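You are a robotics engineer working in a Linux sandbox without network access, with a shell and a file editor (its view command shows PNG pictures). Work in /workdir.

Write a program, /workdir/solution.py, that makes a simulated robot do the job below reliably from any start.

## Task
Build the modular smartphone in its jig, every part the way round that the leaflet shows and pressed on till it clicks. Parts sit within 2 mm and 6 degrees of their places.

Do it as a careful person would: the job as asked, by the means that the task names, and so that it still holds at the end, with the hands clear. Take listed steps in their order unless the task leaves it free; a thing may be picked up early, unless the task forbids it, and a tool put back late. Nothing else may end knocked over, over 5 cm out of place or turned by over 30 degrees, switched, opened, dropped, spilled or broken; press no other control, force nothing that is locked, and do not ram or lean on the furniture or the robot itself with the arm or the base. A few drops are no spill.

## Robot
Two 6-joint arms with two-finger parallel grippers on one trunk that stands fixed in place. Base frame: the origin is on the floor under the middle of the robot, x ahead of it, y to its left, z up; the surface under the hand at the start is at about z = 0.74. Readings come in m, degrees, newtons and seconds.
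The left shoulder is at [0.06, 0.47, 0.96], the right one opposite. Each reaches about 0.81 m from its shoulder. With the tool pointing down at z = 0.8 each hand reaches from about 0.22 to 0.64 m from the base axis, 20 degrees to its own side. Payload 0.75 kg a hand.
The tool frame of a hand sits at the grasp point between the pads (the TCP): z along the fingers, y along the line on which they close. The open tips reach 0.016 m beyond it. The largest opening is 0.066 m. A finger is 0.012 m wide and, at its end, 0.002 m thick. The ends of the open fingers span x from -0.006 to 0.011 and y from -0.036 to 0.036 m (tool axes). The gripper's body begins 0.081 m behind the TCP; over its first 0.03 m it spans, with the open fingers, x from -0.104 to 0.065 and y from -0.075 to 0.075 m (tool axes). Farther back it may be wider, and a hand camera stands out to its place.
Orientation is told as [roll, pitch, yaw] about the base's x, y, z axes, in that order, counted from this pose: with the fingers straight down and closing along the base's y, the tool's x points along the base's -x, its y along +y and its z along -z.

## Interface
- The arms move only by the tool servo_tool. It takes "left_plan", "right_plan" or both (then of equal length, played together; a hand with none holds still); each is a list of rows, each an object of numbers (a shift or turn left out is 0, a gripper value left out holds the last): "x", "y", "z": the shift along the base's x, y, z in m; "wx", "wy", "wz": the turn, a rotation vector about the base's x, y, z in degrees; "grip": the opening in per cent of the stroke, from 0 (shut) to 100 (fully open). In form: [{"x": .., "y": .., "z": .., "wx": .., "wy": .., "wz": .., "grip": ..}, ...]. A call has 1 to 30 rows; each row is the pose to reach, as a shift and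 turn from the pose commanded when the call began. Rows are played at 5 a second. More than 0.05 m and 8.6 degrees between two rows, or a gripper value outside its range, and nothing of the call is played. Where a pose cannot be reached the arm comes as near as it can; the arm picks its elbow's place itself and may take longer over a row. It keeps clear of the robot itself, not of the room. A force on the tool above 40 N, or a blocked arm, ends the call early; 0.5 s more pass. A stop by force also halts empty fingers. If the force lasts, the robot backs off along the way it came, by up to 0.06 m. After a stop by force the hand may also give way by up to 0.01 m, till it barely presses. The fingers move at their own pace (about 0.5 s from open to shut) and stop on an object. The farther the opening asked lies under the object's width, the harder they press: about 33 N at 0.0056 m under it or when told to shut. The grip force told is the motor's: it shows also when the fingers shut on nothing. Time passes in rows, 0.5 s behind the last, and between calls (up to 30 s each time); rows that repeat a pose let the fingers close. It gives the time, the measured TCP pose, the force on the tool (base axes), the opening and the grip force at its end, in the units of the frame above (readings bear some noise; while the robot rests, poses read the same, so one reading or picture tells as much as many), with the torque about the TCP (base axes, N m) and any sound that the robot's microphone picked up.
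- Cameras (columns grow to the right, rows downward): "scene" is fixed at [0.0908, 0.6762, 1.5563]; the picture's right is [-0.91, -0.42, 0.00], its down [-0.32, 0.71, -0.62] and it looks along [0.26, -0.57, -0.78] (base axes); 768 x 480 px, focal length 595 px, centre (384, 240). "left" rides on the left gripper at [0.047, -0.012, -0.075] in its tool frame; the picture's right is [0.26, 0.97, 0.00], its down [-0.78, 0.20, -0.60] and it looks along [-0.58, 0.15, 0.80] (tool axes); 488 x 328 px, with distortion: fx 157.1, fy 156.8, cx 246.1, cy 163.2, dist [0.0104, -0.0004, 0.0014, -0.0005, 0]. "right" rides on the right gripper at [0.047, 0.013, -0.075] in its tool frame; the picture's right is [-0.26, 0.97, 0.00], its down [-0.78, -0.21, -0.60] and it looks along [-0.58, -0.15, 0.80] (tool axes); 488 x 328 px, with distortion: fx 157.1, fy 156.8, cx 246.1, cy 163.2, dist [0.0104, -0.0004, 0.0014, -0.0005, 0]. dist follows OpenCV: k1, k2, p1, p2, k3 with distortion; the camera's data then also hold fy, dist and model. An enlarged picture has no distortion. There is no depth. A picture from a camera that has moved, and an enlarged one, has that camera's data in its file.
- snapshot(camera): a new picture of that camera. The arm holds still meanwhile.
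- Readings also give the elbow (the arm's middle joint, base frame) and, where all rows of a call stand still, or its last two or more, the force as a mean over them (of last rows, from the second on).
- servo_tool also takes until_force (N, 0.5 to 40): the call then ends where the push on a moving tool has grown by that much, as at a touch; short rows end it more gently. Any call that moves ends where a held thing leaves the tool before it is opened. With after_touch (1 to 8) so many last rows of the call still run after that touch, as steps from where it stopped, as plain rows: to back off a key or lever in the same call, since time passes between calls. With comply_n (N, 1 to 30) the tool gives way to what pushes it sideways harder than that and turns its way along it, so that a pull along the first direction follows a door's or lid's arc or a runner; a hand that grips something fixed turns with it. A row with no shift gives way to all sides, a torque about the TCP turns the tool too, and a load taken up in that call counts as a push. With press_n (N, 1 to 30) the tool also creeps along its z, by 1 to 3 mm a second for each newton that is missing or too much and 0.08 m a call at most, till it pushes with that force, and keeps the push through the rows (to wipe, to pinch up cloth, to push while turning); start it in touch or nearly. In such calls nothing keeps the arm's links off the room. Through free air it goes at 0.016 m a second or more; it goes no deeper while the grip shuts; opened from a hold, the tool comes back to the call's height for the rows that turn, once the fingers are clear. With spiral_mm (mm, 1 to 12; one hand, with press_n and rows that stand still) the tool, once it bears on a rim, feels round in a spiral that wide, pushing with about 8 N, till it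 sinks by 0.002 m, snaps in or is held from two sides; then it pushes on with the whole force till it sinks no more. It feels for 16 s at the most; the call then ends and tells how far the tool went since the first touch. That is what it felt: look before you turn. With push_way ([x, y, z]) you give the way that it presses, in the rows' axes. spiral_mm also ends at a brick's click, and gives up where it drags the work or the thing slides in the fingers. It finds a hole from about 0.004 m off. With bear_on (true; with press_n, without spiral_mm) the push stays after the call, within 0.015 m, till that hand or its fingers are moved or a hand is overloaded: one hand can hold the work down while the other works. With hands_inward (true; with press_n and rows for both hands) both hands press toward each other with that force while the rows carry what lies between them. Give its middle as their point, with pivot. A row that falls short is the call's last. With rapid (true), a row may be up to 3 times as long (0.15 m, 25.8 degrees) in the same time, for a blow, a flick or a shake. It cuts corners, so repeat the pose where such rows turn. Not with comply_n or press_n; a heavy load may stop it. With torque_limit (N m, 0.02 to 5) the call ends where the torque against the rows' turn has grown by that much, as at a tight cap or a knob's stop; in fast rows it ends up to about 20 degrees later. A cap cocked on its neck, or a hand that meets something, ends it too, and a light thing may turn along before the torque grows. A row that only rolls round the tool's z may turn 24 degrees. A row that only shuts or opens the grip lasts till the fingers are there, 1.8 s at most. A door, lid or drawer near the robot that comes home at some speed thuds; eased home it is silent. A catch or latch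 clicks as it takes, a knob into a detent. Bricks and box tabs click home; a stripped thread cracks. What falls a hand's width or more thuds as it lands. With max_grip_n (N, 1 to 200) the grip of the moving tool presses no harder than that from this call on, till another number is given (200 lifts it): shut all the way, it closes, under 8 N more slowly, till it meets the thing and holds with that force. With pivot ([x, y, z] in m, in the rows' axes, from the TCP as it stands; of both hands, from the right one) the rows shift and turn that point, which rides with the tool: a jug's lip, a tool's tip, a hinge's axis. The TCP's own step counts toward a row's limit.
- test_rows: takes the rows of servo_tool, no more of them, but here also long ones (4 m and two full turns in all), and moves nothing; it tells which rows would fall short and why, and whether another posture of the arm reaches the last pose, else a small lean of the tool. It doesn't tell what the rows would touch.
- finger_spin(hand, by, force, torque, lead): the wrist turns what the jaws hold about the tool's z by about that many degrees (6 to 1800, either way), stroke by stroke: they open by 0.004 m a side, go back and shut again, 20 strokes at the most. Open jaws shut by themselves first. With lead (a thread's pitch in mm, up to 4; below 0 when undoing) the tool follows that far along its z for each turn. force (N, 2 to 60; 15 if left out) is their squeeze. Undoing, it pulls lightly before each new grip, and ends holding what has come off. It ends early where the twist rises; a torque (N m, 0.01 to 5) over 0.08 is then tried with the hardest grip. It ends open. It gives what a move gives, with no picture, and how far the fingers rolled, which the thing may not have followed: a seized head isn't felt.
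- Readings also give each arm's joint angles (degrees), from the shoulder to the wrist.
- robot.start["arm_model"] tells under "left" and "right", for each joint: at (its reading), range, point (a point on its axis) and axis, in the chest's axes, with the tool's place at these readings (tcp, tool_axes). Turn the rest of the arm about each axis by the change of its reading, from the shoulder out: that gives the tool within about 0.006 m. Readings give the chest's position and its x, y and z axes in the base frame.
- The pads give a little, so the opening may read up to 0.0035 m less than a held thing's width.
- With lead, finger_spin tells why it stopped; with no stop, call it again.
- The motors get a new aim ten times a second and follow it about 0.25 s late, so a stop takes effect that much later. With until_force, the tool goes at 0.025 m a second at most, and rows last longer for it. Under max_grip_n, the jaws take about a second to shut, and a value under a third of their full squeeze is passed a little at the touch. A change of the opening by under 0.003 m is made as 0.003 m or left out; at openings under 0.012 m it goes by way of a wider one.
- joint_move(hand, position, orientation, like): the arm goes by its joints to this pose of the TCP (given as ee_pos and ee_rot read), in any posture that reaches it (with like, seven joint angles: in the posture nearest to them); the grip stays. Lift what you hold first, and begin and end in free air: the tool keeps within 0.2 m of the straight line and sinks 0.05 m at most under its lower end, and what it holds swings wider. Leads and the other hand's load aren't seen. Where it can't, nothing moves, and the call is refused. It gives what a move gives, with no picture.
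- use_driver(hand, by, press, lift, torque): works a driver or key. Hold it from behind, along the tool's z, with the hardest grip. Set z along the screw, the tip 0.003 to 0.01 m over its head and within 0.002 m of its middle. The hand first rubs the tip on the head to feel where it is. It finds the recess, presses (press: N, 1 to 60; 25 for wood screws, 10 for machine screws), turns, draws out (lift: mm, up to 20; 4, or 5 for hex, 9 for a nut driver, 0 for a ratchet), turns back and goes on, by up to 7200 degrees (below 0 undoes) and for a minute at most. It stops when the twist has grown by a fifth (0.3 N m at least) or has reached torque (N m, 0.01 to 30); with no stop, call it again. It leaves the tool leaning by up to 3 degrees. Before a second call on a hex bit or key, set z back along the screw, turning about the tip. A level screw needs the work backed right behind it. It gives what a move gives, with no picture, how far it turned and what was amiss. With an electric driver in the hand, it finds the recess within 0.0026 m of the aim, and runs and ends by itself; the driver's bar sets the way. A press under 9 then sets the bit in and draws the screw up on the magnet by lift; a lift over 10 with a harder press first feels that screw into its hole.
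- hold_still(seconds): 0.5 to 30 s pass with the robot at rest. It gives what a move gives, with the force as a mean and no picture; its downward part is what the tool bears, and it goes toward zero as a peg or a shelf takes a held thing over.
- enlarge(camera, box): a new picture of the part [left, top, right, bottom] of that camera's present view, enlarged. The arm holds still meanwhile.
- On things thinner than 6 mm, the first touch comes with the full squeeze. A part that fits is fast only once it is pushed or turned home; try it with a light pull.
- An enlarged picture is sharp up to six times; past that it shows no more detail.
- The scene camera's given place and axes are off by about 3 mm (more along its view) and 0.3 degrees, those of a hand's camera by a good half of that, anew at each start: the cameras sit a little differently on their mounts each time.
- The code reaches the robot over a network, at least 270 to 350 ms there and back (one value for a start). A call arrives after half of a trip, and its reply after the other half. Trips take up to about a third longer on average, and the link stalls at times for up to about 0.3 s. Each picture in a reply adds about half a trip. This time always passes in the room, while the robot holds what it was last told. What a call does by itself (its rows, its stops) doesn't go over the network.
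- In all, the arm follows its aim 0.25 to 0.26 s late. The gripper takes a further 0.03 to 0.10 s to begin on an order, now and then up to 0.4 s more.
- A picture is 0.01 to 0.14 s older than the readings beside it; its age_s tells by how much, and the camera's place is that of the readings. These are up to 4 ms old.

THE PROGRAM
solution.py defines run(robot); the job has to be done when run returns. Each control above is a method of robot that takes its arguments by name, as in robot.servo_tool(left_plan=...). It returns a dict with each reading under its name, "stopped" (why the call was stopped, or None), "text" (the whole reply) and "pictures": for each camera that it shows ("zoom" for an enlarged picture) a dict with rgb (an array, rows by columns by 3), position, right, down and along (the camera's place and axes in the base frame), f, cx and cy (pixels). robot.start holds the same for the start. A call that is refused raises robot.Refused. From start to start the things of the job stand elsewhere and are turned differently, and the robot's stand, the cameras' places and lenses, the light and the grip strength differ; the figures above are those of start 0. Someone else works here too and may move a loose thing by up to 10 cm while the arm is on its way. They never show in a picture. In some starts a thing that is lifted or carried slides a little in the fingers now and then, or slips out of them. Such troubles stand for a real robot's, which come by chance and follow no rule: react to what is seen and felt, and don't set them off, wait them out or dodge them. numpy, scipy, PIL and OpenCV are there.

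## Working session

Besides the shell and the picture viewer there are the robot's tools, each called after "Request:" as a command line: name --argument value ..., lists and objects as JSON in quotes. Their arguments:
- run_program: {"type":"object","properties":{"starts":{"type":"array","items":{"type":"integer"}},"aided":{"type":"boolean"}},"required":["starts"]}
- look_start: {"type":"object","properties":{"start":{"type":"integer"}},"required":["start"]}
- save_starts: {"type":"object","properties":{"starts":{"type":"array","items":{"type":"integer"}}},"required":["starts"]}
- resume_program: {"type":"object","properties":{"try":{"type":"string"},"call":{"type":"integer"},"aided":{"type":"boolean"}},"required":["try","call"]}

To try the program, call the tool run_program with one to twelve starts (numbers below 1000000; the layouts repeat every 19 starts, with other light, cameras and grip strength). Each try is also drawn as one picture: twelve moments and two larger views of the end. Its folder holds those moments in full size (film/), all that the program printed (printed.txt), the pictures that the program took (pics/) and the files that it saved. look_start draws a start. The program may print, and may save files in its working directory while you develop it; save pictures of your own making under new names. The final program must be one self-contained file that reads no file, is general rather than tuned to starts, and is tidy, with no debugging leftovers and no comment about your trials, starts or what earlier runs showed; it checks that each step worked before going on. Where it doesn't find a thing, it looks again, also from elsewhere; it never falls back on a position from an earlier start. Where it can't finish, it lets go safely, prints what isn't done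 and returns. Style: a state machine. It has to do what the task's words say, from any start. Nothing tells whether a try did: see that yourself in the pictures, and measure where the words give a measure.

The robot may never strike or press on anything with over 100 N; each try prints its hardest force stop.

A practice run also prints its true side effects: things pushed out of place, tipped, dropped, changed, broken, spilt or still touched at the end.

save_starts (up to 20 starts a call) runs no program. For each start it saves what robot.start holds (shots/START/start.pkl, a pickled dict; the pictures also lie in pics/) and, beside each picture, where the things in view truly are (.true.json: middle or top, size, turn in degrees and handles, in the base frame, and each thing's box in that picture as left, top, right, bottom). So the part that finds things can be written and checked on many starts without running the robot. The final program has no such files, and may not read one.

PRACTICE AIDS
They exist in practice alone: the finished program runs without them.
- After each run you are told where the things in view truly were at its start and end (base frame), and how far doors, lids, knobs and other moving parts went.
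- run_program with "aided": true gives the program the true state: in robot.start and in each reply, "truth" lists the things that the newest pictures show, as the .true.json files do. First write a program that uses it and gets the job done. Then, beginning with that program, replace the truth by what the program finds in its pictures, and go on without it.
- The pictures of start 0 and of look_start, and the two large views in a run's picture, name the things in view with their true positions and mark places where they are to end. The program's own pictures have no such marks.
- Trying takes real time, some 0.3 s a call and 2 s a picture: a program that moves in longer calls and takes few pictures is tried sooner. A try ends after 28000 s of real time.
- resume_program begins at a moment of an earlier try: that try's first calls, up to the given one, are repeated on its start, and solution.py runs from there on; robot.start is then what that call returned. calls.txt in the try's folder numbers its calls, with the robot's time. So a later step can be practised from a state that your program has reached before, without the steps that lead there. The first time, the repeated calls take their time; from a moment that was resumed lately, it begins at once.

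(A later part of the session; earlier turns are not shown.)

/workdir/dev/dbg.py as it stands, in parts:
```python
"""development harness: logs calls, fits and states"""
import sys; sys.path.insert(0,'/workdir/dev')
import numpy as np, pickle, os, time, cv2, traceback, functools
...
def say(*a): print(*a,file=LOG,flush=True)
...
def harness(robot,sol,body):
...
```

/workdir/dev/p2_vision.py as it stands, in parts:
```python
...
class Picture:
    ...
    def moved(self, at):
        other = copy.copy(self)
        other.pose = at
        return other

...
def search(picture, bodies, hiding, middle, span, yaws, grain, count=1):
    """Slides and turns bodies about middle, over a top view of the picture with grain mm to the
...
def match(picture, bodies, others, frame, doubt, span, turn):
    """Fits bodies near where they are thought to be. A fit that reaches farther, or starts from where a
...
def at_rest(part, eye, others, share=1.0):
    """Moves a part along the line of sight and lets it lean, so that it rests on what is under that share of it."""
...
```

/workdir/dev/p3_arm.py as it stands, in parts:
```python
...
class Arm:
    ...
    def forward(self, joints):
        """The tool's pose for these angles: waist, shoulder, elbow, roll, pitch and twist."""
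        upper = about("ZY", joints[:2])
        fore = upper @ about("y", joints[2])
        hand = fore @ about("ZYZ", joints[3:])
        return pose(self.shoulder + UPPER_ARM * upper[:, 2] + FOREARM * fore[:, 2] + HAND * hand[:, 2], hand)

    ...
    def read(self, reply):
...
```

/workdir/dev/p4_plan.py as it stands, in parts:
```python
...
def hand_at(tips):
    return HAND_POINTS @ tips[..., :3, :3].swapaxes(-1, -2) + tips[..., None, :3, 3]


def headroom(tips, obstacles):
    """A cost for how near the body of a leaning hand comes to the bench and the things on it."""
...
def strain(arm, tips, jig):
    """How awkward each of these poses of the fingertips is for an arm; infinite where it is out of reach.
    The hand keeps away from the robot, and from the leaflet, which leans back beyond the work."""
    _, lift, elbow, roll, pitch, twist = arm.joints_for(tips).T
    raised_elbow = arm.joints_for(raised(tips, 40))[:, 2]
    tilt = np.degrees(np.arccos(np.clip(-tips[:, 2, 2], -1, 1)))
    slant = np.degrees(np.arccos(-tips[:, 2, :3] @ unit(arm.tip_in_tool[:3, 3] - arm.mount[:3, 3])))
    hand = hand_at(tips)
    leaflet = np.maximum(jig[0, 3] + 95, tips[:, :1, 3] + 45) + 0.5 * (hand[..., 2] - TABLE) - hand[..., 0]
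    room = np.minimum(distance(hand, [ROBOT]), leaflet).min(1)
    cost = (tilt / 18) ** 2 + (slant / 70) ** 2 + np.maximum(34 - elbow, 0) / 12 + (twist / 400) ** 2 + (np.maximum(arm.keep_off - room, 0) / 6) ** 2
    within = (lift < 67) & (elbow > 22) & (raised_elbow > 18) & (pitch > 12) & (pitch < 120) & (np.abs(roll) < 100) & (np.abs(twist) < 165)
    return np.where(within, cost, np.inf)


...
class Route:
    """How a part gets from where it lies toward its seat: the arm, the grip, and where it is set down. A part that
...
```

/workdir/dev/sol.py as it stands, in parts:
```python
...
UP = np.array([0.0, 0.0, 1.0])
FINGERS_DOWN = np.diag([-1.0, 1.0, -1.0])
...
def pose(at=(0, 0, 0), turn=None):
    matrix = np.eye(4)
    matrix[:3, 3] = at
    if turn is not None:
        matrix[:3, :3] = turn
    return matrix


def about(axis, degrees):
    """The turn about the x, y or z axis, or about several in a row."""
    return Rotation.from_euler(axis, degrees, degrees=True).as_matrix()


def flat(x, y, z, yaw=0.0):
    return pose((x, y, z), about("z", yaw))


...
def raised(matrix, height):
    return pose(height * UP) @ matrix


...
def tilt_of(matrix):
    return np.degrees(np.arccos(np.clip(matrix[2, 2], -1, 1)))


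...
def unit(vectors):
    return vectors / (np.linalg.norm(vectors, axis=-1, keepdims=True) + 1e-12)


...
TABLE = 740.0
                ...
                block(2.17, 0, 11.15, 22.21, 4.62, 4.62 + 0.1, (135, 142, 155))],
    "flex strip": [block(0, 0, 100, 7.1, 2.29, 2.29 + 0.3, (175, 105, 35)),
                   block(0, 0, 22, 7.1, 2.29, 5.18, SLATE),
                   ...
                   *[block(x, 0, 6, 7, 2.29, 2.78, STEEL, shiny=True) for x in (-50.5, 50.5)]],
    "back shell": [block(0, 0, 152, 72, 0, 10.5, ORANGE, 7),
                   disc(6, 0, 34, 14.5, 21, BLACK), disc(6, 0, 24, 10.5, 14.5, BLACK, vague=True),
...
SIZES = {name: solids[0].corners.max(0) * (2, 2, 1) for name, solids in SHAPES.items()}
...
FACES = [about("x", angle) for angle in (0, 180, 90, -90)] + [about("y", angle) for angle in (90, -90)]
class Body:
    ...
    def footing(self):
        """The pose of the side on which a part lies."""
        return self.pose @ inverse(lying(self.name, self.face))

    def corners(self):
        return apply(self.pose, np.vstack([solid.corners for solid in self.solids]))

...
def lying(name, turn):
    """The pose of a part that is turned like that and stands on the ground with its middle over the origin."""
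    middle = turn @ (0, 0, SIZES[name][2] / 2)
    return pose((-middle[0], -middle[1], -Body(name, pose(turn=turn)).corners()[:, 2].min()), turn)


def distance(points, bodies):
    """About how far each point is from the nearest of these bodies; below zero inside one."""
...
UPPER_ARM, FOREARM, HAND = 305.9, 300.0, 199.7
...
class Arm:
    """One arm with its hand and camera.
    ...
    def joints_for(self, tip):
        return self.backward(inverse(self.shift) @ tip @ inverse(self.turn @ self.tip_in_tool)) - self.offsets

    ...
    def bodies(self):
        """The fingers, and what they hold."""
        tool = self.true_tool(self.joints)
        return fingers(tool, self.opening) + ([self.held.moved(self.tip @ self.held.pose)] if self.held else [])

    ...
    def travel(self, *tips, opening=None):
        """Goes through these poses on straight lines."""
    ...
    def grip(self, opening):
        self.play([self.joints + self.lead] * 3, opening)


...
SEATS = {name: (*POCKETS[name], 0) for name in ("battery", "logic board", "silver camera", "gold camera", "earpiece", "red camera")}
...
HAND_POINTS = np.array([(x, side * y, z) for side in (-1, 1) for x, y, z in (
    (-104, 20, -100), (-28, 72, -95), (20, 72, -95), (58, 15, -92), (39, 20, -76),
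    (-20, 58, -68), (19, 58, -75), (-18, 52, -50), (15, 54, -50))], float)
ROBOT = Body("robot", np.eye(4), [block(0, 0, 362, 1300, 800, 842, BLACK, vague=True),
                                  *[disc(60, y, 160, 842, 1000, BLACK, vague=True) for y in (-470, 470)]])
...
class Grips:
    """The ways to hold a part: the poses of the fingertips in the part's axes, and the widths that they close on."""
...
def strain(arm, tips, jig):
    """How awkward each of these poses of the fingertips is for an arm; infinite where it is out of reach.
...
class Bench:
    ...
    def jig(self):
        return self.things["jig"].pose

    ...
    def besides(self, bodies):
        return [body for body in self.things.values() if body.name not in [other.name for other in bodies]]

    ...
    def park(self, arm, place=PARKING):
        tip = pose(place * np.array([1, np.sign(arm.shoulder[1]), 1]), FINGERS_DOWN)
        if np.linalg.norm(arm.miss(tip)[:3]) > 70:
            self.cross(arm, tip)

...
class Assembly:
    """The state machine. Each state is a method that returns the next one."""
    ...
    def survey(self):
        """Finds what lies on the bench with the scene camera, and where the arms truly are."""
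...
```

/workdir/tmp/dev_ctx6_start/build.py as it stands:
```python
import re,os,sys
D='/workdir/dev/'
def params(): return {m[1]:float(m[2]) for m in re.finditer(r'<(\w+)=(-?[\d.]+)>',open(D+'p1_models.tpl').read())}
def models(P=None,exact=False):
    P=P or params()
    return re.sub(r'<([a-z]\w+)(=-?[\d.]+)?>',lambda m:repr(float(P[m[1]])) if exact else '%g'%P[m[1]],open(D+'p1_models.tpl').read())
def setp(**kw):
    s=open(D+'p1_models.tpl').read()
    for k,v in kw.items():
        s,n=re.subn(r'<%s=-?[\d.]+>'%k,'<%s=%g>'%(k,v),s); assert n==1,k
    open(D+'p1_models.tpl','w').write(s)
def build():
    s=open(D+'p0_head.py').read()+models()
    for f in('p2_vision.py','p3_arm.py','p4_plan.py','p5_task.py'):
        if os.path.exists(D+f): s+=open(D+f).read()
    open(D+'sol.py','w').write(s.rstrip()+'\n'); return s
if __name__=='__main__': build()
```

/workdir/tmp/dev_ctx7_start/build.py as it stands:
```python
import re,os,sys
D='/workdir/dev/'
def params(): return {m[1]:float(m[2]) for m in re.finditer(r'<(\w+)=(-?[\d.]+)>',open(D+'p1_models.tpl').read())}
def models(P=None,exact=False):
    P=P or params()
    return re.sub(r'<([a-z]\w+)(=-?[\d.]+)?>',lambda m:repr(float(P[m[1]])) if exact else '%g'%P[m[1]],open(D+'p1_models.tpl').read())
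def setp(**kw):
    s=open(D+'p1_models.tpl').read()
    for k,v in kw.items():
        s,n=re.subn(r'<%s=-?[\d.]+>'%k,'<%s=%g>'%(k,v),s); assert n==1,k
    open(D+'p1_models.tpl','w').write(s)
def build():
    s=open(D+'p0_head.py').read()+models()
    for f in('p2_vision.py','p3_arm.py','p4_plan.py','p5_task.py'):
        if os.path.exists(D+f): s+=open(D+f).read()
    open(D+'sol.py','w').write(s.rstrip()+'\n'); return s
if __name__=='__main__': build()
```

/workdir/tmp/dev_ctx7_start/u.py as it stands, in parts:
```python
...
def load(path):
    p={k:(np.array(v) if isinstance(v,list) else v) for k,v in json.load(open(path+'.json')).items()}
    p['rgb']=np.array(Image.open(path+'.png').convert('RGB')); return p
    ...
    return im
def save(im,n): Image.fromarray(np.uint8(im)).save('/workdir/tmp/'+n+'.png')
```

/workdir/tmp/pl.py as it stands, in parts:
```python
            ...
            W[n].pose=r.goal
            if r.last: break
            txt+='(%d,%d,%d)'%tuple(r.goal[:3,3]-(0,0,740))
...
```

```bash
cd /workdir; sed -i "s/if r.last: break/if r.purpose=='seat': break/" tmp/pl.py; cat > tmp/pl2.py <<'E'
import sys; sys.path.insert(0,'dev')
from v import *
LL=pickle.load(open('tmp/layouts.pkl','rb'))
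class R: start=pickle.load(open('shots/0/start.pkl','rb'))
arms=[Arm(R,'left'),Arm(R,'right')]
def tilt(T): return np.degrees(np.arcsin(T[2,0]))
rng=np.random.default_rng(int(sys.argv[1]))
for n in list(SEATS):
  for f in (1,int(rng.integers(2,6))):
    s=int(rng.integers(19)); W={m:Body(m,p) for m,p in LL[s].items()}; jig=W['jig'].pose; seat=jig@pose(SEATS[n]); t=time.time()
    if abs(FACES[f][2]@SIZES[n])>45: f=2
    if abs(FACES[f][2]@SIZES[n])>45: continue
    others=[b for m,b in W.items() if m!=n]
    p=W[n].pose[:3,3]+45*unit(jig[:3,3]-W[n].pose[:3,3])+rng.normal(0,8,3)
    part=Body(n,flat(*p[:2],745,rng.uniform(0,360))@lying(n,FACES[f])); part=at_rest(part,part.middle+1000*UP,others); txt='lean %.0f z %.0f'%(tilt_of(part.footing),part.footing[2,3]-740)
    for k in range(3):
        try: r=Route(part,seat,others,arms,jig,jig[0,3]-236)
        except Trouble as e: txt+=' XX %s'%e; break
        txt+=' | %s %s w%.0f %.0f>%.0f lean %.0f c%.0f'%(r.purpose,r.arm.side[0].upper(),r.width,tilt(part.pose@r.grip),tilt(r.goal@r.grip),tilt_of(r.goal),r.cost)
        if r.purpose!='rest': txt+=' hand %.0f drop %.1f'%(180-tilt_of(r.goal@r.grip),part.moved(r.goal).corners()[:,2].min()-740); break
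        part.pose=r.goal
    print(s,n[:8],f,txt,'%.0fs'%(time.time()-t),flush=True)
E
export OMP_NUM_THREADS=1 OPENBLAS_NUM_THREADS=1; python tmp/pl.py 0 2 7 8 15 18 > tmp/o0.txt 2>&1 & sleep 3; python tmp/pl2.py 0; wait; cat tmp/o0.txt
```

```text
12 battery 1 lean 0 z -0 | turn R w56 36>-54 lean 90 c46 hand 54 drop 0.0 4s
9 logic bo 1 lean 18 z 4 | turn L w40 23>-50 lean 90 c41 hand 50 drop 4.2 2s
11 logic bo 5 lean 0 z -0 | turn L w40 40>-35 lean 15 c15 hand 35 drop 4.2 5s
3 silver c 1 lean 0 z 4 | turn L w15 40>-50 lean 90 c44 hand 50 drop 4.2 6s
7 silver c 5 lean 28 z 4 | rest R w15 -3>-28 lean 90 c25 | turn R w15 40>-35 lean 15 c15 hand 35 drop 0.4 12s
14 gold cam 1 lean 43 z 10 | rest L w12 -19>24 lean 90 c21 | turn L w12 40>-35 lean 15 c15 hand 35 drop 5.6 14s
7 gold cam 2 lean 0 z 4 | turn L w12 32>-38 lean 20 c16 hand 38 drop 5.3 7s
9 earpiece 1 lean 20 z 3 | turn L w8 25>-50 lean 90 c43 hand 50 drop 4.2 6s
10 earpiece 5 lean 0 z 4 | turn L w16 32>-43 lean 15 c17 hand 43 drop 15.3 8s
14 red came 1 lean 0 z 4 | rest R w9 4>4 lean 180 c48 | turn R w9 40>-50 lean 90 c45 hand 50 drop 14.4 13s
7 red came 3 lean 26 z 24 | rest R w9 8>-12 lean 0 c5 | seat L w9 0>0 lean 0 c0 hand 0 drop 17.0 2s
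1 chip shi 1 lean 0 z 4 | turn L w22 40>-50 lean 90 c44 hand 50 drop 12.0 7s
13 chip shi 2 lean 5 z 4 | rest L w18 5>0 lean 90 c17 | turn L w18 40>-35 lean 15 c15 hand 35 drop 4.2 12s
11 vibratio 1 lean 45 z 13 | rest L w11 21>-16 lean 90 c24 | turn R w11 40>-40 lean 10 c16 hand 40 drop 15.0 14s
11 vibratio 2 lean 16 z 17 | rest L w4 -4>8 lean 90 c19 | turn L w11 40>-40 lean 10 c16 hand 40 drop 15.0 14s
8 headphon 1 lean 41 z 12 | rest R w8 23>-16 lean 90 c21 | turn R w8 40>-35 lean 15 c15 hand 35 drop 0.8 13s
0 headphon 3 lean 0 z 4 | turn R w14 -20>40 lean 30 c18 hand 40 drop 6.5 8s
1 socket b 1 lean 4 z -0 | turn L w14 32>-54 lean 90 c44 hand 54 drop 4.2 6s
7 socket b 3 lean 0 z -0 | turn L w14 40>-40 lean 10 c15 hand 40 drop 0.5 6s
16 card rea 1 lean 44 z 14 | turn L w20 -4>-50 lean 90 c39 hand 50 drop 12.0 2s
6 card rea 2 lean 0 z 4 | turn L w18 36>-39 lean 15 c15 hand 39 drop 4.2 6s
2 speaker 1 lean 0 z 4 | turn L w28 36>-54 lean 90 c46 hand 54 drop 4.2 6s
17 speaker 5 lean 32 z 15 | rest R w5 15>-12 lean 90 c20 | turn R w28 40>-35 lean 15 c15 hand 35 drop 4.2 11s
13 flex str 1 lean 6 z 7 | turn R w7 34>-55 lean 85 c43 hand 55 drop 0.0 3s
5 flex str 2 lean 0 z 4 | rest L w3 0>0 lean 90 c38 | turn R w3 40>-29 lean 40 c35 hand 66 drop 4.2 6s
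16 back she 1 lean 6 z 1 XX the part can't be taken as it lies 0s
4 lens bez 1 lean 0 z 4 | turn L w20 40>-55 lean 85 c44 hand 55 drop 0.0 5s
1 lens bez 2 lean 0 z 4 | turn L w40 40>-35 lean 15 c15 hand 35 drop 4.2 5s
   battery  logic bo silver c gold cam earpiece red came chip shi vibratio headphon socket b card rea speaker  flex str back she lens bez
 0 R8x(267,31,0)L0x L0y  L16y L0x  L0y  R0y(274,31,0)L0y L0x  L0y  R0x(298,21,0)L12x L4y  L4y  R0x(280,31,0)L0y R0y(347,1,0)L0y L0x  L0x  12s
 2 L4x  L0y  L0x  L0x  L0x  L0y  L0y  L0x  L8y  L16x!8 L0y  L16y L12x(319,7,4)L0y L4x  L0x  4s
 7 R4x(315,-66,0)L16x!8 L0y  R0x(298,-6,0)L4x L8x  L0y  R0y(298,-6,0)L0y L0x  L0x(298,-6,0)R12y R36y!8 L0y(286,13,0)R20y XX   R24y R0y(287,3,0)L20y L12x L4y  17s
 8 R0x(317,-85,0)R0x(317,-67,0)L40x!17 L16y R0y(324,-57,0)L20x L28x L12x R0y(312,22,0)L4y L12y L0y(312,22,0)R36y!11 XX!11 XX!11 XX!11 XX!11 XX!11 L24y L20x 24s
15 R4x(413,-51,12)L28x!9 L0y  L8y  L0x  L0y  R0x(312,11,0)L0y L0x  L0x  R0x(276,-38,4)L0y L0y  L0y  R0y(282,-28,4)L0y L20y L4x  L4x  12s
18 R32y(395,50,12)L0x!12 L0y  L0x  L0x  L0y  L0y  L0x  L0x  L12y L0y  L0y  R0x(348,0,4)L0y L0y  L12x L8x  4s
```

```bash
cd /workdir; cat > tmp/s2.py <<'E'
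import sys; sys.path.insert(0,'dev')
from v import *
import sol
LL=pickle.load(open('tmp/layouts.pkl','rb'))
class R: start=pickle.load(open('shots/0/start.pkl','rb'))
arms=[Arm(R,'left'),Arm(R,'right')]
print([ (np.round(r,0)) for r in R.start['arm_model']['left']['range']], R.start['left_joint angles'], arms[0].joints)
for run in ('025_start8','027_start8','028_start8','030_start3','030_start27'):
    st,log=pickle.load(open(f'runs/{run}/log.pkl','rb'))
    J=np.array([r[s+'_joint angles'] for n,name,k,r in log if 'left_joint angles' in r for s in('left','right')])
    print(run,J.min(0),J.max(0))
for s in (7,8):
  W={n:Body(n,p) for n,p in LL[s].items()}; jig=W['jig'].pose; print(s,jig[:3,3])
  for n in ('speaker','vibration module','socket board','headphone module','card reader'):
    g=Grips(W[n]); tips=jig@pose(SEATS[n])@g.poses
    for a in arms:
        J=a.joints_for(tips); ok=(J[:,2]>22)&(a.joints_for(raised(tips,40))[:,2]>18)&(np.abs(J[:,5])<165)
        if ok.any(): i=np.flatnonzero(ok)[J[ok,1].argmin()]; print('  ',n,a.side,J[i],'tilt %.0f'%(180-tilt_of(tips[i])),'lift range %.1f'%J[ok,1].max(),headroom(tips[ok],[W['jig']]).min())
E
python tmp/s2.py
```

```text
[array([-175.,  175.]), array([-104.,   70.]), array([0., 0.]), array([  2., 178.]), array([-175.,  175.]), array([-105.,  126.]), array([-175.,  175.])] [59.9, 12.4, 0.0, 70.7, 0.1, 98.1, 59.6] [-59.93  23.55  59.62  -0.01  97.99 -59.73]
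025_start8 [   6.5  -21.9    0.    33.8  -33.    35.1 -164. ] [ 68.1  65.1   0.  126.4  26.9 101.5 157.2]
027_start8 [  8.  -21.8   0.   41.6  -0.8  60.1  11.1] [ 39.   61.8   0.  124.3   6.7  74.7 156.8]
028_start8 [  5.5 -21.8   0.   44.3  -1.   13.4   6. ] [ 46.1  60.    0.  155.7   6.2  74.7 156.8]
030_start3 [ -28.5  -21.7    0.    39.   -82.2   27.9 -158.2] [ 78.1  70.5   0.  142.9  96.5 115.4 162.5]
030_start27 [  -3.3  -20.8    0.    37.   -80.3   42.3 -148. ] [ 61.6  70.3   0.  123.2  79.3 125.6 160.9]
7 [473.  40. 757.]
   speaker left [-40.13  63.13  62.05 -51.75  38.74 -93.04] tilt 40 lift range 77.0 0.0
   speaker right [39.79 62.69 62.98 52.25 38.65 92.15] tilt 40 lift range 77.3 0.0
   vibration module left [-42.37  64.66  58.83 -49.9   38.38 -97.02] tilt 40 lift range 77.7 0.0
   vibration module right [ 38.79  59.62  68.71  54.98  37.72 -92.09] tilt 40 lift range 77.7 0.0
   socket board left [ -40.71   68.29   51.34  -46.74   42.   -100.02] tilt 40 lift range 78.7 0.0
   socket board right [36.75 62.77 62.96 52.35 40.58 89.71] tilt 40 lift range 76.3 0.0
   headphone module left [ -39.04   72.26   42.97  -43.81   46.16 -103.03] tilt 40 lift range 79.1 0.0
   headphone module right [35.3  66.33 55.32 48.93 44.1  93.25] tilt 40 lift range 77.8 0.0
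   card reader left [-37.6   68.71  50.34 -46.74  44.37 -97.93] tilt 40 lift range 78.4 0.0
   card reader right [37.27 68.2  51.41 47.2  44.2  97.06] tilt 40 lift range 78.1 0.0
8 [523.  40. 757.]
   speaker left [-36.82  70.93  45.72 -45.15  46.54 -99.68] tilt 40 lift range 78.5 0.0
   speaker right [36.49 70.38 46.87 45.6  46.33 98.8 ] tilt 40 lift range 78.1 0.0
   vibration module left [ -38.95   72.73   41.99  -43.49   46.58 -103.43] tilt 40 lift range 79.7 0.0
   vibration module right [35.13 66.59 54.77 48.71 44.4  93.43] tilt 40 lift range 76.1 0.0
   socket board left [ -37.51   78.45   30.3   -40.38   51.91 -107.37] tilt 40 lift range 81.0 0.0
   socket board right [ 54.67  68.79  50.31 -47.02  45.79 -95.97] tilt 40 lift range 78.9 0.0
   headphone module right [  52.05   73.48   40.43  -43.18   47.79 -103.28] tilt 40 lift range 79.7 0.0
   card reader left [-53.79  78.8   29.46  40.45  53.08 106.59] tilt 40 lift range 80.5 0.0
   card reader right [  53.56   77.68   31.77  -40.98   52.04 -105.83] tilt 40 lift range 80.6 0.0
```

```bash
cd /workdir; python - <<'E'
import sys; sys.path.insert(0,'/workdir/tmp'); from ed import *
sub(P,'(lift < 67)','(lift < 79)')
E
export OMP_NUM_THREADS=1 OPENBLAS_NUM_THREADS=1; python tmp/pl.py 7 8 15 > tmp/o0.txt 2>&1 & sleep 3;  python tmp/pl.py 18 1 4 5 9 10 11 | tail -n +2; wait; cat tmp/o0.txt
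cat > tmp/flip.py <<'E'
import sys; sys.path.insert(0,'/workdir/dev')
import dbg, sol, pickle, os
from sol import *
from dbg import say
def run(robot): dbg.harness(robot,sol,body)
def leaning(point,az,tilt,half): return pose(point,about('z',az)@about('y',tilt)@about('z',half)@FINGERS_DOWN)
seed=int(os.getcwd().split('start')[-1].split('_')[0]); rng=np.random.default_rng(seed)
DONE=set()
def body(robot):
    orig=Assembly.set_down
    def set_down(A):
        b,arm,name=A.bench,A.arm,A.to_do[0]
        if name in DONE or name in('battery','back shell') or (list(SEATS).index(name)+seed)%2: return orig(A)
        DONE.add(name); allb=b.besides([A.part])
        for k in range(600):
            s=rng.uniform(.2,1); p=(1-s)*arm.tip[:3,3]+s*A.route.goal[:3,3]; p[2]=TABLE
            dj=distance(p+UP,[b.things['jig']])
            if k<300 and p[0]<300: continue
            tips=np.array([leaning(p+(62+20*(dj<60)+(25 if name=='flex strip' else 0))*UP,az,rng.uniform(70,88),180) for az in range(0,360,15)])
            c=strain(arm,tips,b.jig)+headroom(tips,allb)
            if c.min()<27: break
        else: return orig(A)
        tip=tips[c.argmin()]; say('FLIP',name,p)
        arm.travel(raised(arm.tip,110)); b.park(b.arms[arm is b.arms[0]]); arm.travel(raised(tip,70),tip)
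        A.part.pose=pose(arm.bodies()[-1].pose[:3,3])@pose(turn=A.part.pose[:3,:3]); arm.held=None; arm.grip(A.route.width+15); arm.travel(raised(arm.tip,80))
        return A.find
    Assembly.set_down=set_down
    Assembly(robot).run()
E
cat > tmp/sym.py <<'E'
import sys; sys.path.insert(0,'/workdir/dev')
import dbg, sol
from sol import *
def run(robot): dbg.harness(robot,sol,body)
def body(robot):
    A=Assembly(robot); A.survey()
    for n,a in {'silver camera':90,'gold camera':180,'red camera':270,'vibration module':90,'earpiece':180,'chip shield':180,'flex strip':180}.items():
        A.bench.things[n].pose=A.bench.things[n].pose@flat(0,0,0,a)
    A.survey=A.plan; A.run()
E
cat > solution.py <<'E'
import sys,os; sys.path.insert(0,'/workdir/tmp')
if os.getcwd().endswith('start3'): from sym import run
else: from flip import run
E
python dev/build.py
```

```text
18 R16y(395,50,12)L0x!8 L0y  L0x  L0x  L0y  L0y  L0x  L0x  L4y  L0y  L0y  L12y L0y  L12x L8x  2s
 1 R0x(297,-141,0)L20x L0y  L0x  L0x  L0y  L0y  L0x  L0y  L8y  L0y  L0y  L16y L0y  L0x  L0x  3s
 4 L0x  L0y  L12y L0x  L0y  R0x(358,-4,4)L0y L0x  L0x  R0y(358,-4,4)L0x L0y  L0y  R4y(298,5,0)L0y L12y L0x  L0x  7s
 5 R0x(283,-98,0)L8x L0y  L0x  L0x  L0y  L0y  L0y  L0y  L0y  L0y  L0y  L4y  L8y  L8x  L0x  2s
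 9 L16x L0y  L0x  L0x  L0y  L12y L0x  L0x  R0y(290,25,4)L0x L0y  L0y  R0y(302,15,4)L0y L0y  L0x  L0x  5s
10 R12y(397,50,12)L0x L0y  L0x  L0x  L0x  L0y  L0x  L0x  L4y  L0y  L0y  L12y L0y  L0x  L0x  1s
11 R0y(291,53,0)L0x L0y  L4y  L0x  L0y  L20y L0x  L0x  R0x(328,-35,4)L0y L0y  L0y  R0y(328,4,4)L0y L12y L0x  L0x  8s
   battery  logic bo silver c gold cam earpiece red came chip shi vibratio headphon socket b card rea speaker  flex str back she lens bez
 7 R0x(279,-16,0)L8x L0y  R0y(298,-6,0)L0x L4x  L0y  R0y(298,-6,0)L0y L0x  L16y R16y L20y L20y R12y R0y(287,-36,0)L8y L8y  L0x  9s
 8 R0x(317,-85,0)L16x L8y  R0x(312,32,0)L8x L12x L4y  R0x(312,22,0)L0y L4y  L0y(312,22,0)R16y R28x L0y(312,32,0)R20y L0x(312,42,0)R40y!13 R24y R0y(343,-107,0)L20y L16y L12x 15s
15 R4x(413,-51,12)L12x L0y  L4x  L0x  L0y  L16y L0x  L0x  R16y L0y  L0y  R16y L12y L4x  L4x  2s
```

Request:
run_program --starts '[3,12,13,4,5]' --aided true

```text
start 3: the program ran to its end; ended at 1758 s after 843 calls; force stops 0; side effects: none; picture: runs/031_start3/film.png
truly, at the start (base frame, m): slim black battery middle [0.3, -0.275, 0.743], turned -71.0 degrees; green logic board middle [0.445, 0.375, 0.754], turned -75.0 degrees; blue socket board middle [0.316, 0.336, 0.755], turned -75.0 degrees; large silver camera middle [0.319, -0.009, 0.755], turned -86.0 degrees; gold camera middle [0.366, 0.416, 0.755], turned -75.0 degrees; small red camera middle [0.323, -0.069, 0.755], turned -86.0 degrees; grey earpiece middle [0.377, 0.357, 0.754], turned -75.0 degrees; black speaker box middle [0.407, -0.118, 0.755], turned -86.0 degrees; white card reader middle [0.351, 0.474, 0.754], turned -75.0 degrees; purple headphone module middle [0.333, -0.129, 0.755], turned -86.0 degrees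; copper vibration module middle [0.434, 0.434, 0.754], turned -75.0 degrees; chip shield middle [0.419, 0.492, 0.754], turned -75.0 degrees; amber flex strip middle [0.261, -0.074, 0.755], turned -86.0 degrees; orange back shell middle [0.3, 0.146, 0.751], turned -73.0 degrees; black lens bezel middle [0.29, 0.432, 0.754], turned -75.0 degrees; smartphone frame middle [0.423, 0.14, 0.757], turned -90.0 degrees
truly, at the end (base frame, m): slim black battery middle [0.423, 0.14, 0.761], turned -90.0 degrees; green logic board middle [0.413, 0.185, 0.76], turned -90.0 degrees; blue socket board middle [0.423, 0.077, 0.761], turned -90.0 degrees; large silver camera middle [0.445, 0.202, 0.762], turned 179.0 degrees; gold camera middle [0.445, 0.182, 0.761], turned 91.0 degrees; small red camera middle [0.4, 0.206, 0.761], turned 1.0 degrees; grey earpiece middle [0.422, 0.206, 0.761], turned -90.0 degrees; black speaker box middle [0.406, 0.098, 0.761], turned -90.0 degrees; white card reader middle [0.444, 0.098, 0.76], turned -90.0 degrees; purple headphone module middle [0.447, 0.077, 0.761], turned -90.0 degrees; chip shield middle [0.406, 0.185, 0.763], turned 90.0 degrees; orange back shell middle [0.423, 0.14, 0.769], turned -90.0 degrees; black lens bezel middle [0.445, 0.192, 0.771], turned -91.0 degrees; large yellow plug middle [0.318, -0.521, 0.744], turned 0.0 degrees; module board middle [0.367, 0.416, 0.746], turned -75.0 degrees; small blue plug middle [0.268, -0.52, 0.744], turned 0.0 degrees
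battery: clicked into its seat
logic board: clicked into its seat
silver camera: clicked into its seat
gold camera: clicked into its seat
earpiece: the part isn't seen in the fingers
earpiece: the part isn't seen in the fingers
earpiece: the part isn't seen in the fingers
earpiece: the hand doesn't come to its place
earpiece: clicked into its seat
red camera: clicked into its seat
chip shield: clicked into its seat
vibration module: clicked into its seat
headphone module: clicked into its seat
socket board: clicked into its seat
card reader: clicked into its seat
speaker: clicked into its seat
flex strip: clicked into its seat
back shell: clicked into its seat
lens bezel: clicked into its seat
The phone is built.

start 12: the program ran to its end; ended at 4943 s after 1896 calls; force stops 0; side effects: none; picture: runs/031_start12/film.png
truly, at the start (base frame, m): slim black battery middle [0.605, -0.091, 0.743], turned 28.0 degrees; green logic board middle [0.408, 0.3, 0.754], turned -114.0 degrees; blue socket board middle [0.283, 0.352, 0.755], turned -114.0 degrees; large silver camera middle [0.341, -0.03, 0.755], turned -77.0 degrees; gold camera middle [0.374, 0.381, 0.755], turned -114.0 degrees; small red camera middle [0.355, -0.089, 0.755], turned -77.0 degrees; grey earpiece middle [0.344, 0.329, 0.754], turned -114.0 degrees; black speaker box middle [0.445, -0.124, 0.755], turned -77.0 degrees; white card reader middle [0.398, 0.436, 0.754], turned -114.0 degrees; purple headphone module middle [0.373, -0.146, 0.755], turned -77.0 degrees; copper vibration module middle [0.437, 0.353, 0.754], turned -114.0 degrees; chip shield middle [0.462, 0.407, 0.754], turned -114.0 degrees; amber flex strip middle [0.293, -0.103, 0.755], turned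 -77.0 degrees; orange back shell middle [0.287, 0.134, 0.751], turned -95.0 degrees; black lens bezel middle [0.324, 0.442, 0.754], turned -114.0 degrees; module board middle [0.369, -0.085, 0.746], turned -77.0 degrees
truly, at the end (base frame, m): green logic board middle [0.413, 0.185, 0.76], turned -90.0 degrees; blue socket board middle [0.423, 0.077, 0.761], turned -90.0 degrees; large silver camera middle [0.445, 0.202, 0.762], turned -1.0 degrees; gold camera middle [0.445, 0.182, 0.761], turned -90.0 degrees; small red camera middle [0.4, 0.206, 0.761], turned -90.0 degrees; grey earpiece middle [0.422, 0.206, 0.761], turned -91.0 degrees; black speaker box middle [0.406, 0.098, 0.761], turned -90.0 degrees; white card reader middle [0.444, 0.098, 0.76], turned -90.0 degrees; purple headphone module middle [0.447, 0.077, 0.761], turned -91.0 degrees; amber flex strip middle [0.427, 0.13, 0.764], turned -90.0 degrees; orange back shell middle [0.423, 0.14, 0.769], turned -90.0 degrees; black lens bezel middle [0.445, 0.192, 0.771], turned -90.0 degrees; large yellow plug middle [0.318, -0.52, 0.744], turned 0.0 degrees; small blue plug middle [0.268, -0.52, 0.744], turned 0.0 degrees; module board middle [0.374, 0.381, 0.746], turned -114.0 degrees; small red plug middle [0.368, -0.52, 0.744], turned 0.0 degrees
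battery: clicked into its seat
logic board: clicked into its seat
silver camera: the arm falls short
silver camera: the arm falls short
silver camera: the arm falls short
silver camera: clicked into its seat
gold camera: clicked into its seat
earpiece: the fingers didn't close on the part
earpiece: the fingers didn't close on the part
earpiece: clicked into its seat
red camera: clicked into its seat
chip shield: the fingers didn't close on the part
chip shield: the fingers didn't close on the part
chip shield: the fingers didn't close on the part
chip shield: the fingers didn't close on the part
chip shield: the fingers didn't close on the part
chip shield: clicked into its seat
vibration module: clicked into its seat
headphone module: the arm falls short
headphone module: clicked into its seat
socket board: clicked into its seat
card reader: clicked into its seat
speaker: clicked into its seat
flex strip: clicked into its seat
back shell: clicked into its seat
lens bezel: clicked into its seat
The phone is built.

start 13: the program ran to its end; ended at 1972 s after 694 calls; force stops 1, the hardest at 40 N; side effects: none; picture: runs/031_start13/film.png
truly, at the start (base frame, m): slim black battery middle [0.277, -0.368, 0.743], turned 93.0 degrees; green logic board middle [0.475, 0.271, 0.754], turned -83.0 degrees; blue socket board middle [0.341, 0.251, 0.755], turned -83.0 degrees; large silver camera middle [0.357, -0.127, 0.755], turned -87.0 degrees; gold camera middle [0.403, 0.323, 0.755], turned -83.0 degrees; small red camera middle [0.359, -0.187, 0.755], turned -87.0 degrees; grey earpiece middle [0.405, 0.263, 0.754], turned -83.0 degrees; black speaker box middle [0.442, -0.238, 0.755], turned -87.0 degrees; white card reader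 middle [0.396, 0.382, 0.754], turned -83.0 degrees; purple headphone module middle [0.367, -0.247, 0.755], turned -87.0 degrees; copper vibration module middle [0.473, 0.331, 0.754], turned -83.0 degrees; chip shield middle [0.466, 0.391, 0.754], turned -83.0 degrees; amber flex strip middle [0.296, -0.19, 0.755], turned -87.0 degrees; orange back shell middle [0.267, 0.033, 0.751], turned -103.0 degrees; black lens bezel middle [0.329, 0.349, 0.754], turned -83.0 degrees; smartphone frame middle [0.423, 0.04, 0.757], turned -90.0 degrees
truly, at the end (base frame, m): slim black battery middle [0.423, 0.04, 0.761], turned -90.0 degrees; green logic board middle [0.413, 0.085, 0.76], turned -90.0 degrees; blue socket board middle [0.341, 0.251, 0.755], turned -83.0 degrees; large silver camera middle [0.445, 0.102, 0.762], turned -90.0 degrees; gold camera middle [0.445, 0.082, 0.761], turned 180.0 degrees; small red camera middle [0.348, 0.018, 0.744], turned -88.0 degrees; grey earpiece middle [0.422, 0.107, 0.761], turned -90.0 degrees; black speaker box middle [0.442, -0.238, 0.755], turned -87.0 degrees; white card reader middle [0.396, 0.382, 0.754], turned -83.0 degrees; purple headphone module middle [0.367, -0.247, 0.755], turned -87.0 degrees; copper vibration module middle [0.473, 0.331, 0.754], turned -83.0 degrees; chip shield middle [0.466, 0.391, 0.754], turned -83.0 degrees; amber flex strip middle [0.296, -0.19, 0.755], turned -87.0 degrees; orange back shell middle [0.266, 0.033, 0.751], turned -103.0 degrees; black lens bezel middle [0.329, 0.349, 0.754], turned -83.0 degrees; module board middle [0.403, 0.323, 0.746], turned -83.0 degrees
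battery: clicked into its seat
logic board: clicked into its seat
silver camera: clicked into its seat
gold camera: clicked into its seat
earpiece: clicked into its seat
red camera: the arm falls short
red camera: the arm falls short
red camera: the arm falls short
red camera: the arm falls short
red camera: the arm falls short
red camera: stopped in row 30 (right hand): the force on the tool passed its limit at 40 N (the readings are from after the stop); the commanded pose is now the measured one
red camera: the arm falls short
red camera: the arm falls short
red camera: the arm falls short
Not done: red camera, chip shield, vibration module, headphone module, socket board, card reader, speaker, flex strip, back shell, lens bezel

start 4: the program ran to its end; ended at 3437 s after 1294 calls; force stops 1, the hardest at 58 N; side effects: none; picture: runs/031_start4/film.png
truly, at the start (base frame, m): slim black battery middle [0.578, 0.306, 0.743], turned -172.0 degrees; green logic board middle [0.484, 0.423, 0.754], turned -72.0 degrees; blue socket board middle [0.357, 0.377, 0.755], turned -72.0 degrees; large silver camera middle [0.451, 0.0, 0.755], turned -92.0 degrees; gold camera middle [0.404, 0.46, 0.755], turned -72.0 degrees; small red camera middle [0.449, -0.06, 0.755], turned -92.0 degrees; grey earpiece middle [0.418, 0.401, 0.754], turned -72.0 degrees; black speaker box middle [0.527, -0.118, 0.755], turned -92.0 degrees; white card reader middle [0.386, 0.517, 0.754], turned -72.0 degrees; purple headphone module middle [0.452, -0.12, 0.755], turned -92.0 degrees; copper vibration module middle [0.471, 0.481, 0.754], turned -72.0 degrees; chip shield middle [0.452, 0.538, 0.754], turned -72.0 degrees; amber flex strip middle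 [0.386, -0.058, 0.755], turned -92.0 degrees; orange back shell middle [0.327, 0.182, 0.751], turned -112.0 degrees; black lens bezel middle [0.327, 0.472, 0.754], turned -72.0 degrees; module board middle [0.464, -0.061, 0.746], turned -92.0 degrees
truly, at the end (base frame, m): slim black battery middle [0.473, 0.19, 0.761], turned -90.0 degrees; green logic board middle [0.463, 0.235, 0.76], turned -89.0 degrees; blue socket board middle [0.357, 0.377, 0.755], turned -72.0 degrees; large silver camera middle [0.495, 0.252, 0.762], turned 180.0 degrees; gold camera middle [0.495, 0.232, 0.761], turned -90.0 degrees; white card reader middle [0.386, 0.517, 0.754], turned -72.0 degrees; purple headphone module middle [0.452, -0.121, 0.755], turned -92.0 degrees; copper vibration module middle [0.471, 0.481, 0.754], turned -72.0 degrees; chip shield middle [0.455, 0.235, 0.763], turned 91.0 degrees; amber flex strip middle [0.386, -0.058, 0.755], turned -92.0 degrees; orange back shell middle [0.327, 0.182, 0.751], turned -112.0 degrees; black lens bezel middle [0.327, 0.472, 0.754], turned -72.0 degrees; small blue plug middle [0.318, -0.47, 0.744], turned 0.0 degrees; large yellow plug middle [0.368, -0.471, 0.744], turned 0.0 degrees; module board middle [0.404, 0.46, 0.746], turned -72.0 degrees; small red plug middle [0.418, -0.47, 0.744], turned 0.0 degrees
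battery: clicked into its seat
logic board: clicked into its seat
silver camera: clicked into its seat
gold camera: clicked into its seat
earpiece: clicked into its seat
red camera: clicked into its seat
chip shield: stopped in row 6 (left hand): the force on the tool passed its limit at 58 N (the readings are from after the stop); the commanded pose is now the measured one
chip shield: the fingers didn't close on the part
chip shield: the hand doesn't come to its place
chip shield: the fingers didn't close on the part
chip shield: the fingers didn't close on the part
chip shield: the fingers didn't close on the part
chip shield: the fingers didn't close on the part
chip shield: the fingers didn't close on the part
chip shield: the fingers didn't close on the part
Not done: chip shield, vibration module, headphone module, socket board, card reader, speaker, flex strip, back shell, lens bezel

start 5: the program ran to its end; ended at 2024 s after 896 calls; force stops 0; side effects: none; picture: runs/031_start5/film.png
truly, at the start (base frame, m): slim black battery middle [0.485, -0.179, 0.743], turned -124.0 degrees; green logic board middle [0.491, 0.377, 0.754], turned -93.0 degrees; blue socket board middle [0.356, 0.38, 0.755], turned -93.0 degrees; large silver camera middle [0.327, 0.103, 0.755], turned -93.0 degrees; gold camera middle [0.429, 0.441, 0.755], turned -93.0 degrees; small red camera middle [0.323, 0.043, 0.755], turned -93.0 degrees; grey earpiece middle [0.421, 0.381, 0.754], turned -93.0 degrees; black speaker box middle [0.4, -0.017, 0.755], turned -93.0 degrees; white card reader middle [0.433, 0.501, 0.754], turned -93.0 degrees; purple headphone module middle [0.325, -0.017, 0.755], turned -93.0 degrees; copper vibration module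 middle [0.499, 0.437, 0.754], turned -93.0 degrees; chip shield middle [0.503, 0.497, 0.754], turned -93.0 degrees; amber flex strip middle [0.26, 0.046, 0.755], turned -93.0 degrees; orange back shell middle [0.25, 0.267, 0.751], turned -92.0 degrees; black lens bezel middle [0.362, 0.48, 0.754], turned -93.0 degrees; module board middle [0.338, 0.042, 0.746], turned -93.0 degrees
truly, at the end (base frame, m): slim black battery middle [0.423, 0.24, 0.761], turned -90.0 degrees; green logic board middle [0.413, 0.285, 0.76], turned -90.0 degrees; blue socket board middle [0.423, 0.177, 0.761], turned -90.0 degrees; large silver camera middle [0.445, 0.302, 0.762], turned -90.0 degrees; gold camera middle [0.445, 0.282, 0.761], turned -1.0 degrees; grey earpiece middle [0.422, 0.306, 0.761], turned -90.0 degrees; black speaker box middle [0.406, 0.198, 0.761], turned -90.0 degrees; white card reader middle [0.443, 0.198, 0.76], turned -90.0 degrees; orange back shell middle [0.423, 0.24, 0.769], turned -90.0 degrees; black lens bezel middle [0.445, 0.292, 0.771], turned -90.0 degrees; large yellow plug middle [0.318, -0.421, 0.744], turned 0.0 degrees; small blue plug middle [0.268, -0.42, 0.744], turned 0.0 degrees; small red plug middle [0.368, -0.42, 0.744], turned 0.0 degrees; large green plug middle [0.418, -0.421, 0.744], turned 0.0 degrees; module board middle [0.429, 0.441, 0.746], turned -93.0 degrees; smartphone frame middle [0.423, 0.24, 0.757], turned -90.0 degrees
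battery: clicked into its seat
logic board: clicked into its seat
silver camera: clicked into its seat
gold camera: clicked into its seat
earpiece: clicked into its seat
red camera: the arm falls short
red camera: the arm falls short
red camera: clicked into its seat
chip shield: clicked into its seat
vibration module: clicked into its seat
headphone module: clicked into its seat
socket board: clicked into its seat
card reader: clicked into its seat
speaker: clicked into its seat
flex strip: clicked into its seat
back shell: clicked into its seat
lens bezel: clicked into its seat
The phone is built.
```

```bash
cd /workdir
cat > tmp/lg.py <<'E'
# lg.py run first last [fits]: compact log
import sys,re,glob
f=sorted(glob.glob(f'/workdir/runs/{sys.argv[1]}*/log.txt'))[0]; a,b=int(sys.argv[2]),int(sys.argv[3]); lvl=int(sys.argv[4]) if len(sys.argv)>4 else 0; n=0
for l in open(f):
    m=re.search(r'@(\d+)',l) or re.search(r'!! (\d+)',l)
    if m: n=int(m[1])
    if a<=n<=b:
        if l.startswith('      fit') and lvl<2: continue
        if re.match(r'    [LR] ',l) and lvl<1: continue
        print(re.sub(r' +',' ',l.rstrip())[:190])
E
grep -n "FLIP\|TROUBLE" runs/031_start13/log.txt | head -8; grep -n "== plan \['red" runs/031_start13/log.txt | head -2; python tmp/lg.py 031_start13 0 9999 | sed -n '/red camera/,$p' | head -50
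```

```text
156:FLIP logic board [417.21 106.24 740.  ]
420:FLIP gold camera [442.11  84.96 740.  ]
1464:FLIP red camera [334.4  -15.87 740.  ]
1856:   TROUBLE the arm falls short
1941:   TROUBLE the arm falls short
2026:   TROUBLE the arm falls short
2068:   TROUBLE the arm falls short
2073:   TROUBLE the arm falls short
1448:== plan ['red camera'] @319 t=746
1623:== plan ['red camera'] @347 t=816
== plan ['red camera'] @319 t=746
 route right tilt 0 width 9.0 + 9 cost 3.1 rest [333.31 -8.29 740. ] lean 0 hand 0 from [ 357.8 -184.64 752. ] yaw -88 tilt 0
== pick ['red camera'] @319 t=746
FLIP red camera [334.4 -15.87 740. ]
== find ['red camera'] @338 t=800
== plan ['red camera'] @347 t=816
 route right tilt 20 width 9.0 + 9 cost 17.8 turn [ 321.92 -128.26 748.7 ] lean 30 hand 40 from [303.84 -18.76 744.29] yaw -52 tilt 90
== pick ['red camera'] @347 t=816
== find ['red camera'] @350 t=830
== plan ['red camera'] @357 t=844
 route left tilt 4 width 4.260000000000002 + 9 cost 18.7 rest [347.44 21.8 744.5 ] lean 90 hand 4 from [353.51 20.01 744.53] yaw 84 tilt 90
== pick ['red camera'] @357 t=844
== set_down ['red camera'] @372 t=888
== release ['red camera'] @383 t=905
== inspect ['red camera'] @385 t=910
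 in seat [ 87.33 -48.77 -13.34 71.56 -67.93 71.05]
== plan ['red camera'] @388 t=912
 route left tilt 40 width 9.0 + 9 cost 15.8 turn [ 429.35 -138.35 755.99] lean 10 hand 40 from [348.5 20.36 744.66] yaw -129 tilt 90
== pick ['red camera'] @388 t=912
 !! 392 None ["left hand out of reach, approached as far as the arm can: row 3 (row 3: the arm would meet the robot's body; short by 0.004 m and 0.0 degrees)"]
 TROUBLE the arm falls short
== recover ['red camera'] @392 t=928
== find ['red camera'] @393 t=932
== plan ['red camera'] @399 t=949
 route left tilt 40 width 9.0 + 9 cost 15.8 turn [ 429.35 -138.35 755.99] lean 10 hand 40 from [348.35 19.83 744.31] yaw -101 tilt 90
== pick ['red camera'] @399 t=949
 !! 402 None ["left hand out of reach, approached as far as the arm can: row 2 (row 2: the arm would meet the robot's body; short by 0.018 m and 4.0 degrees)"]
 TROUBLE the arm falls short
== recover ['red camera'] @402 t=975
== find ['red camera'] @403 t=977
== plan ['red camera'] @409 t=993
 route left tilt 40 width 9.0 + 9 cost 15.8 turn [ 429.35 -138.35 755.99] lean 10 hand 40 from [348.4 19.95 744.35] yaw -80 tilt 90
== pick ['red camera'] @409 t=993
 !! 413 None ["left hand out of reach, approached as far as the arm can: row 2 (row 2: the arm would meet the robot's body; short by 0.017 m and 4.0 degrees)"]
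 TROUBLE the arm falls short
== recover ['red camera'] @413 t=1021
== survey ['red camera'] @414 t=1023
== plan ['red camera'] @430 t=1077
 route left tilt 40 width 9.0 + 9 cost 15.8 turn [ 327.35 -144.85 748.23] lean 10 hand 40 from [348.4 19.95 744.35] yaw -80 tilt 90
== pick ['red camera'] @430 t=1077
 !! 436 None ["left hand out of reach, approached as far as the arm can: row 6 (row 6: the arm would meet the robot's body; short by 0.005 m and 1.0 degrees)"]
 TROUBLE the arm falls short
== recover ['red camera'] @436 t=1104
== find ['red camera'] @437 t=1107
 !! 438 None ["left hand out of reach, approached as far as the arm can: row 1 (row 1: the arm would meet the robot's body; short by 0.005 m and 0.0 degrees)"]
 TROUBLE the arm falls short
== recover ['red camera'] @438 t=1108
== find ['red camera'] @439 t=1111
 !! 446 stopped in row 30 (right hand): the force on the tool passed its limit at 40 N (the readings are from after the stop); the commanded pose is now the measured one ['stopped in row 30 
 TROUBLE stopped in row 30 (right hand): the force on the tool passed its limit at 40 N (the readings are from after the stop); the commanded pose is now the measured one
```

```bash
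cd /workdir; cat > tmp/s3.py <<'E'
import sys; sys.path.insert(0,'dev')
from v import *
import re
for run in sys.argv[1:]:
    st,log=pickle.load(open(f'runs/{run}/log.pkl','rb'))
    class R: start=st
    arms={s:Arm(R,s) for s in('left','right')}
    for n,name,k,r in log:
        if 'out of reach' in r['text'] or r.get('stopped') and 'force' in r['stopped']:
            s='left' if 'left_plan' in k else 'right'; a=arms[s]; a.read(r); T=a.forward(a.joints); tip=T@a.tip_in_tool
            o=arms['left' if s=='right' else 'right']; o.read(r)
            why=re.search(r"row \d+: (.*?)\)",r['text']); H=hand_at(tip); d=distance(H,[ROBOT])
            print(run[-7:],n,s[0],'tip',tip[:3,3].round(),'wrist',(T[:3,3]-HAND*T[:3,2]).round(),'J',a.joints.round(),'room %.0f'%d.min(),HAND_POINTS[d.argmin()],'other',o.tip[:3,3].round(),(why[1][:60] if why else r['stopped'][-110:-70]))
E
python tmp/s3.py 031_start13 031_start12 031_start5 031_start4 | sed 's/\. / /g; s/  */ /g; s/the arm would meet the robot.s//'
```

```text
start13 392 l tip [353 24 770.] wrist [219 14 939.] J [-71 56 74 50 51 70.] room 22 [-104 -20 -108.] other [ 302 -441 982.]  body; short by 0.004 m and 0.
start13 402 l tip [347 42 793.] wrist [218 32 966.] J [-70 50 80 48 50 68.] room 17 [-104 -20 -108.] other [ 303 -440 981.]  body; short by 0.018 m and 4.
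start13 413 l tip [350 42 790.] wrist [219 31 962.] J [-70 51 79 48 51 68.] room 19 [-104 -20 -108.] other [ 302 -440 981.]  body; short by 0.017 m and 4.
start13 436 l tip [354 24 766.] wrist [217 16 932.] J [-71 56 75 52 50 68.] room 23 [-104 -20 -108.] other [ 303 -442 979.]  body; short by 0.005 m and 1.
start13 438 l tip [352 27 776.] wrist [216 17 943.] J [-71 55 75 50 51 70.] room 21 [-104 -20 -108.] other [ 303 -442 980.]  body; short by 0.005 m and 0.
start13 446 r tip [ 706 -260 804.] wrist [ 604 -294 991.] J [18 68 38 -1 43 49.] room 429 [ 60 -15 -91.] other [303 434 979.] ol passed its limit at 40 N (the reading
start13 685 r tip [352 21 787.] wrist [217 15 955.] J [ 72 58 65 -47 52 -72.] room 21 [-104 20 -108.] other [304 432 978.]  body; short by 0.003 m and 8.
start13 691 r tip [352 21 789.] wrist [217 15 957.] J [ 72 58 65 -47 52 -70.] room 21 [-104 20 -108.] other [303 432 978.]  body; short by 0.002 m and 3.
start13 692 r tip [352 19 787.] wrist [216 13 954.] J [ 72 58 66 -48 52 -70.] room 21 [-104 20 -108.] other [303 432 978.]  body; short by 0.004 m and 0.
start12 227 l tip [349 103 794.] wrist [217 116 964.] J [-66 40 101 62 36 68.] room 19 [-104 20 -108.] other [ 303 -433 980.]  body; short by 0.021 m and 1.
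start12 233 l tip [351 104 790.] wrist [225 116 965.] J [-65 40 100 58 36 67.] room 22 [-104 20 -108.] other [ 303 -433 980.]  body; short by 0.002 m and 6.
start12 239 l tip [351 106 791.] wrist [224 119 965.] J [-65 40 101 60 35 68.] room 22 [-104 20 -108.] other [ 302 -433 980.]  body; short by 0.001 m and 3.
start12 1340 r tip [329 -38 846.] wrist [117 -23 883.] J [ 83 59 82 -87 81 138.] room 46 [ 20 -72 -95.] other [307 446 983.]  body; short by 0.004 m and 0.
_start5 302 l tip [331 119 790.] wrist [215 132 971.] J [-65 37 104 56 34 46.] room 5 [-104 -20 -108.] other [ 295 -444 979.]  body; short by 0.001 m and 5.
_start5 307 l tip [330 122 789.] wrist [216 134 972.] J [-65 37 105 54 33 48.] room 4 [-104 -20 -108.] other [ 295 -444 979.]  body; short by 0.001 m and 5.
_start4 649 l tip [459 183 788.] wrist [279 183 906.] J [-53 46 106 106 43 36.] room 129 [-104 20 -108.] other [ 304 -440 982.] ol passed its limit at 58 N (the reading
```

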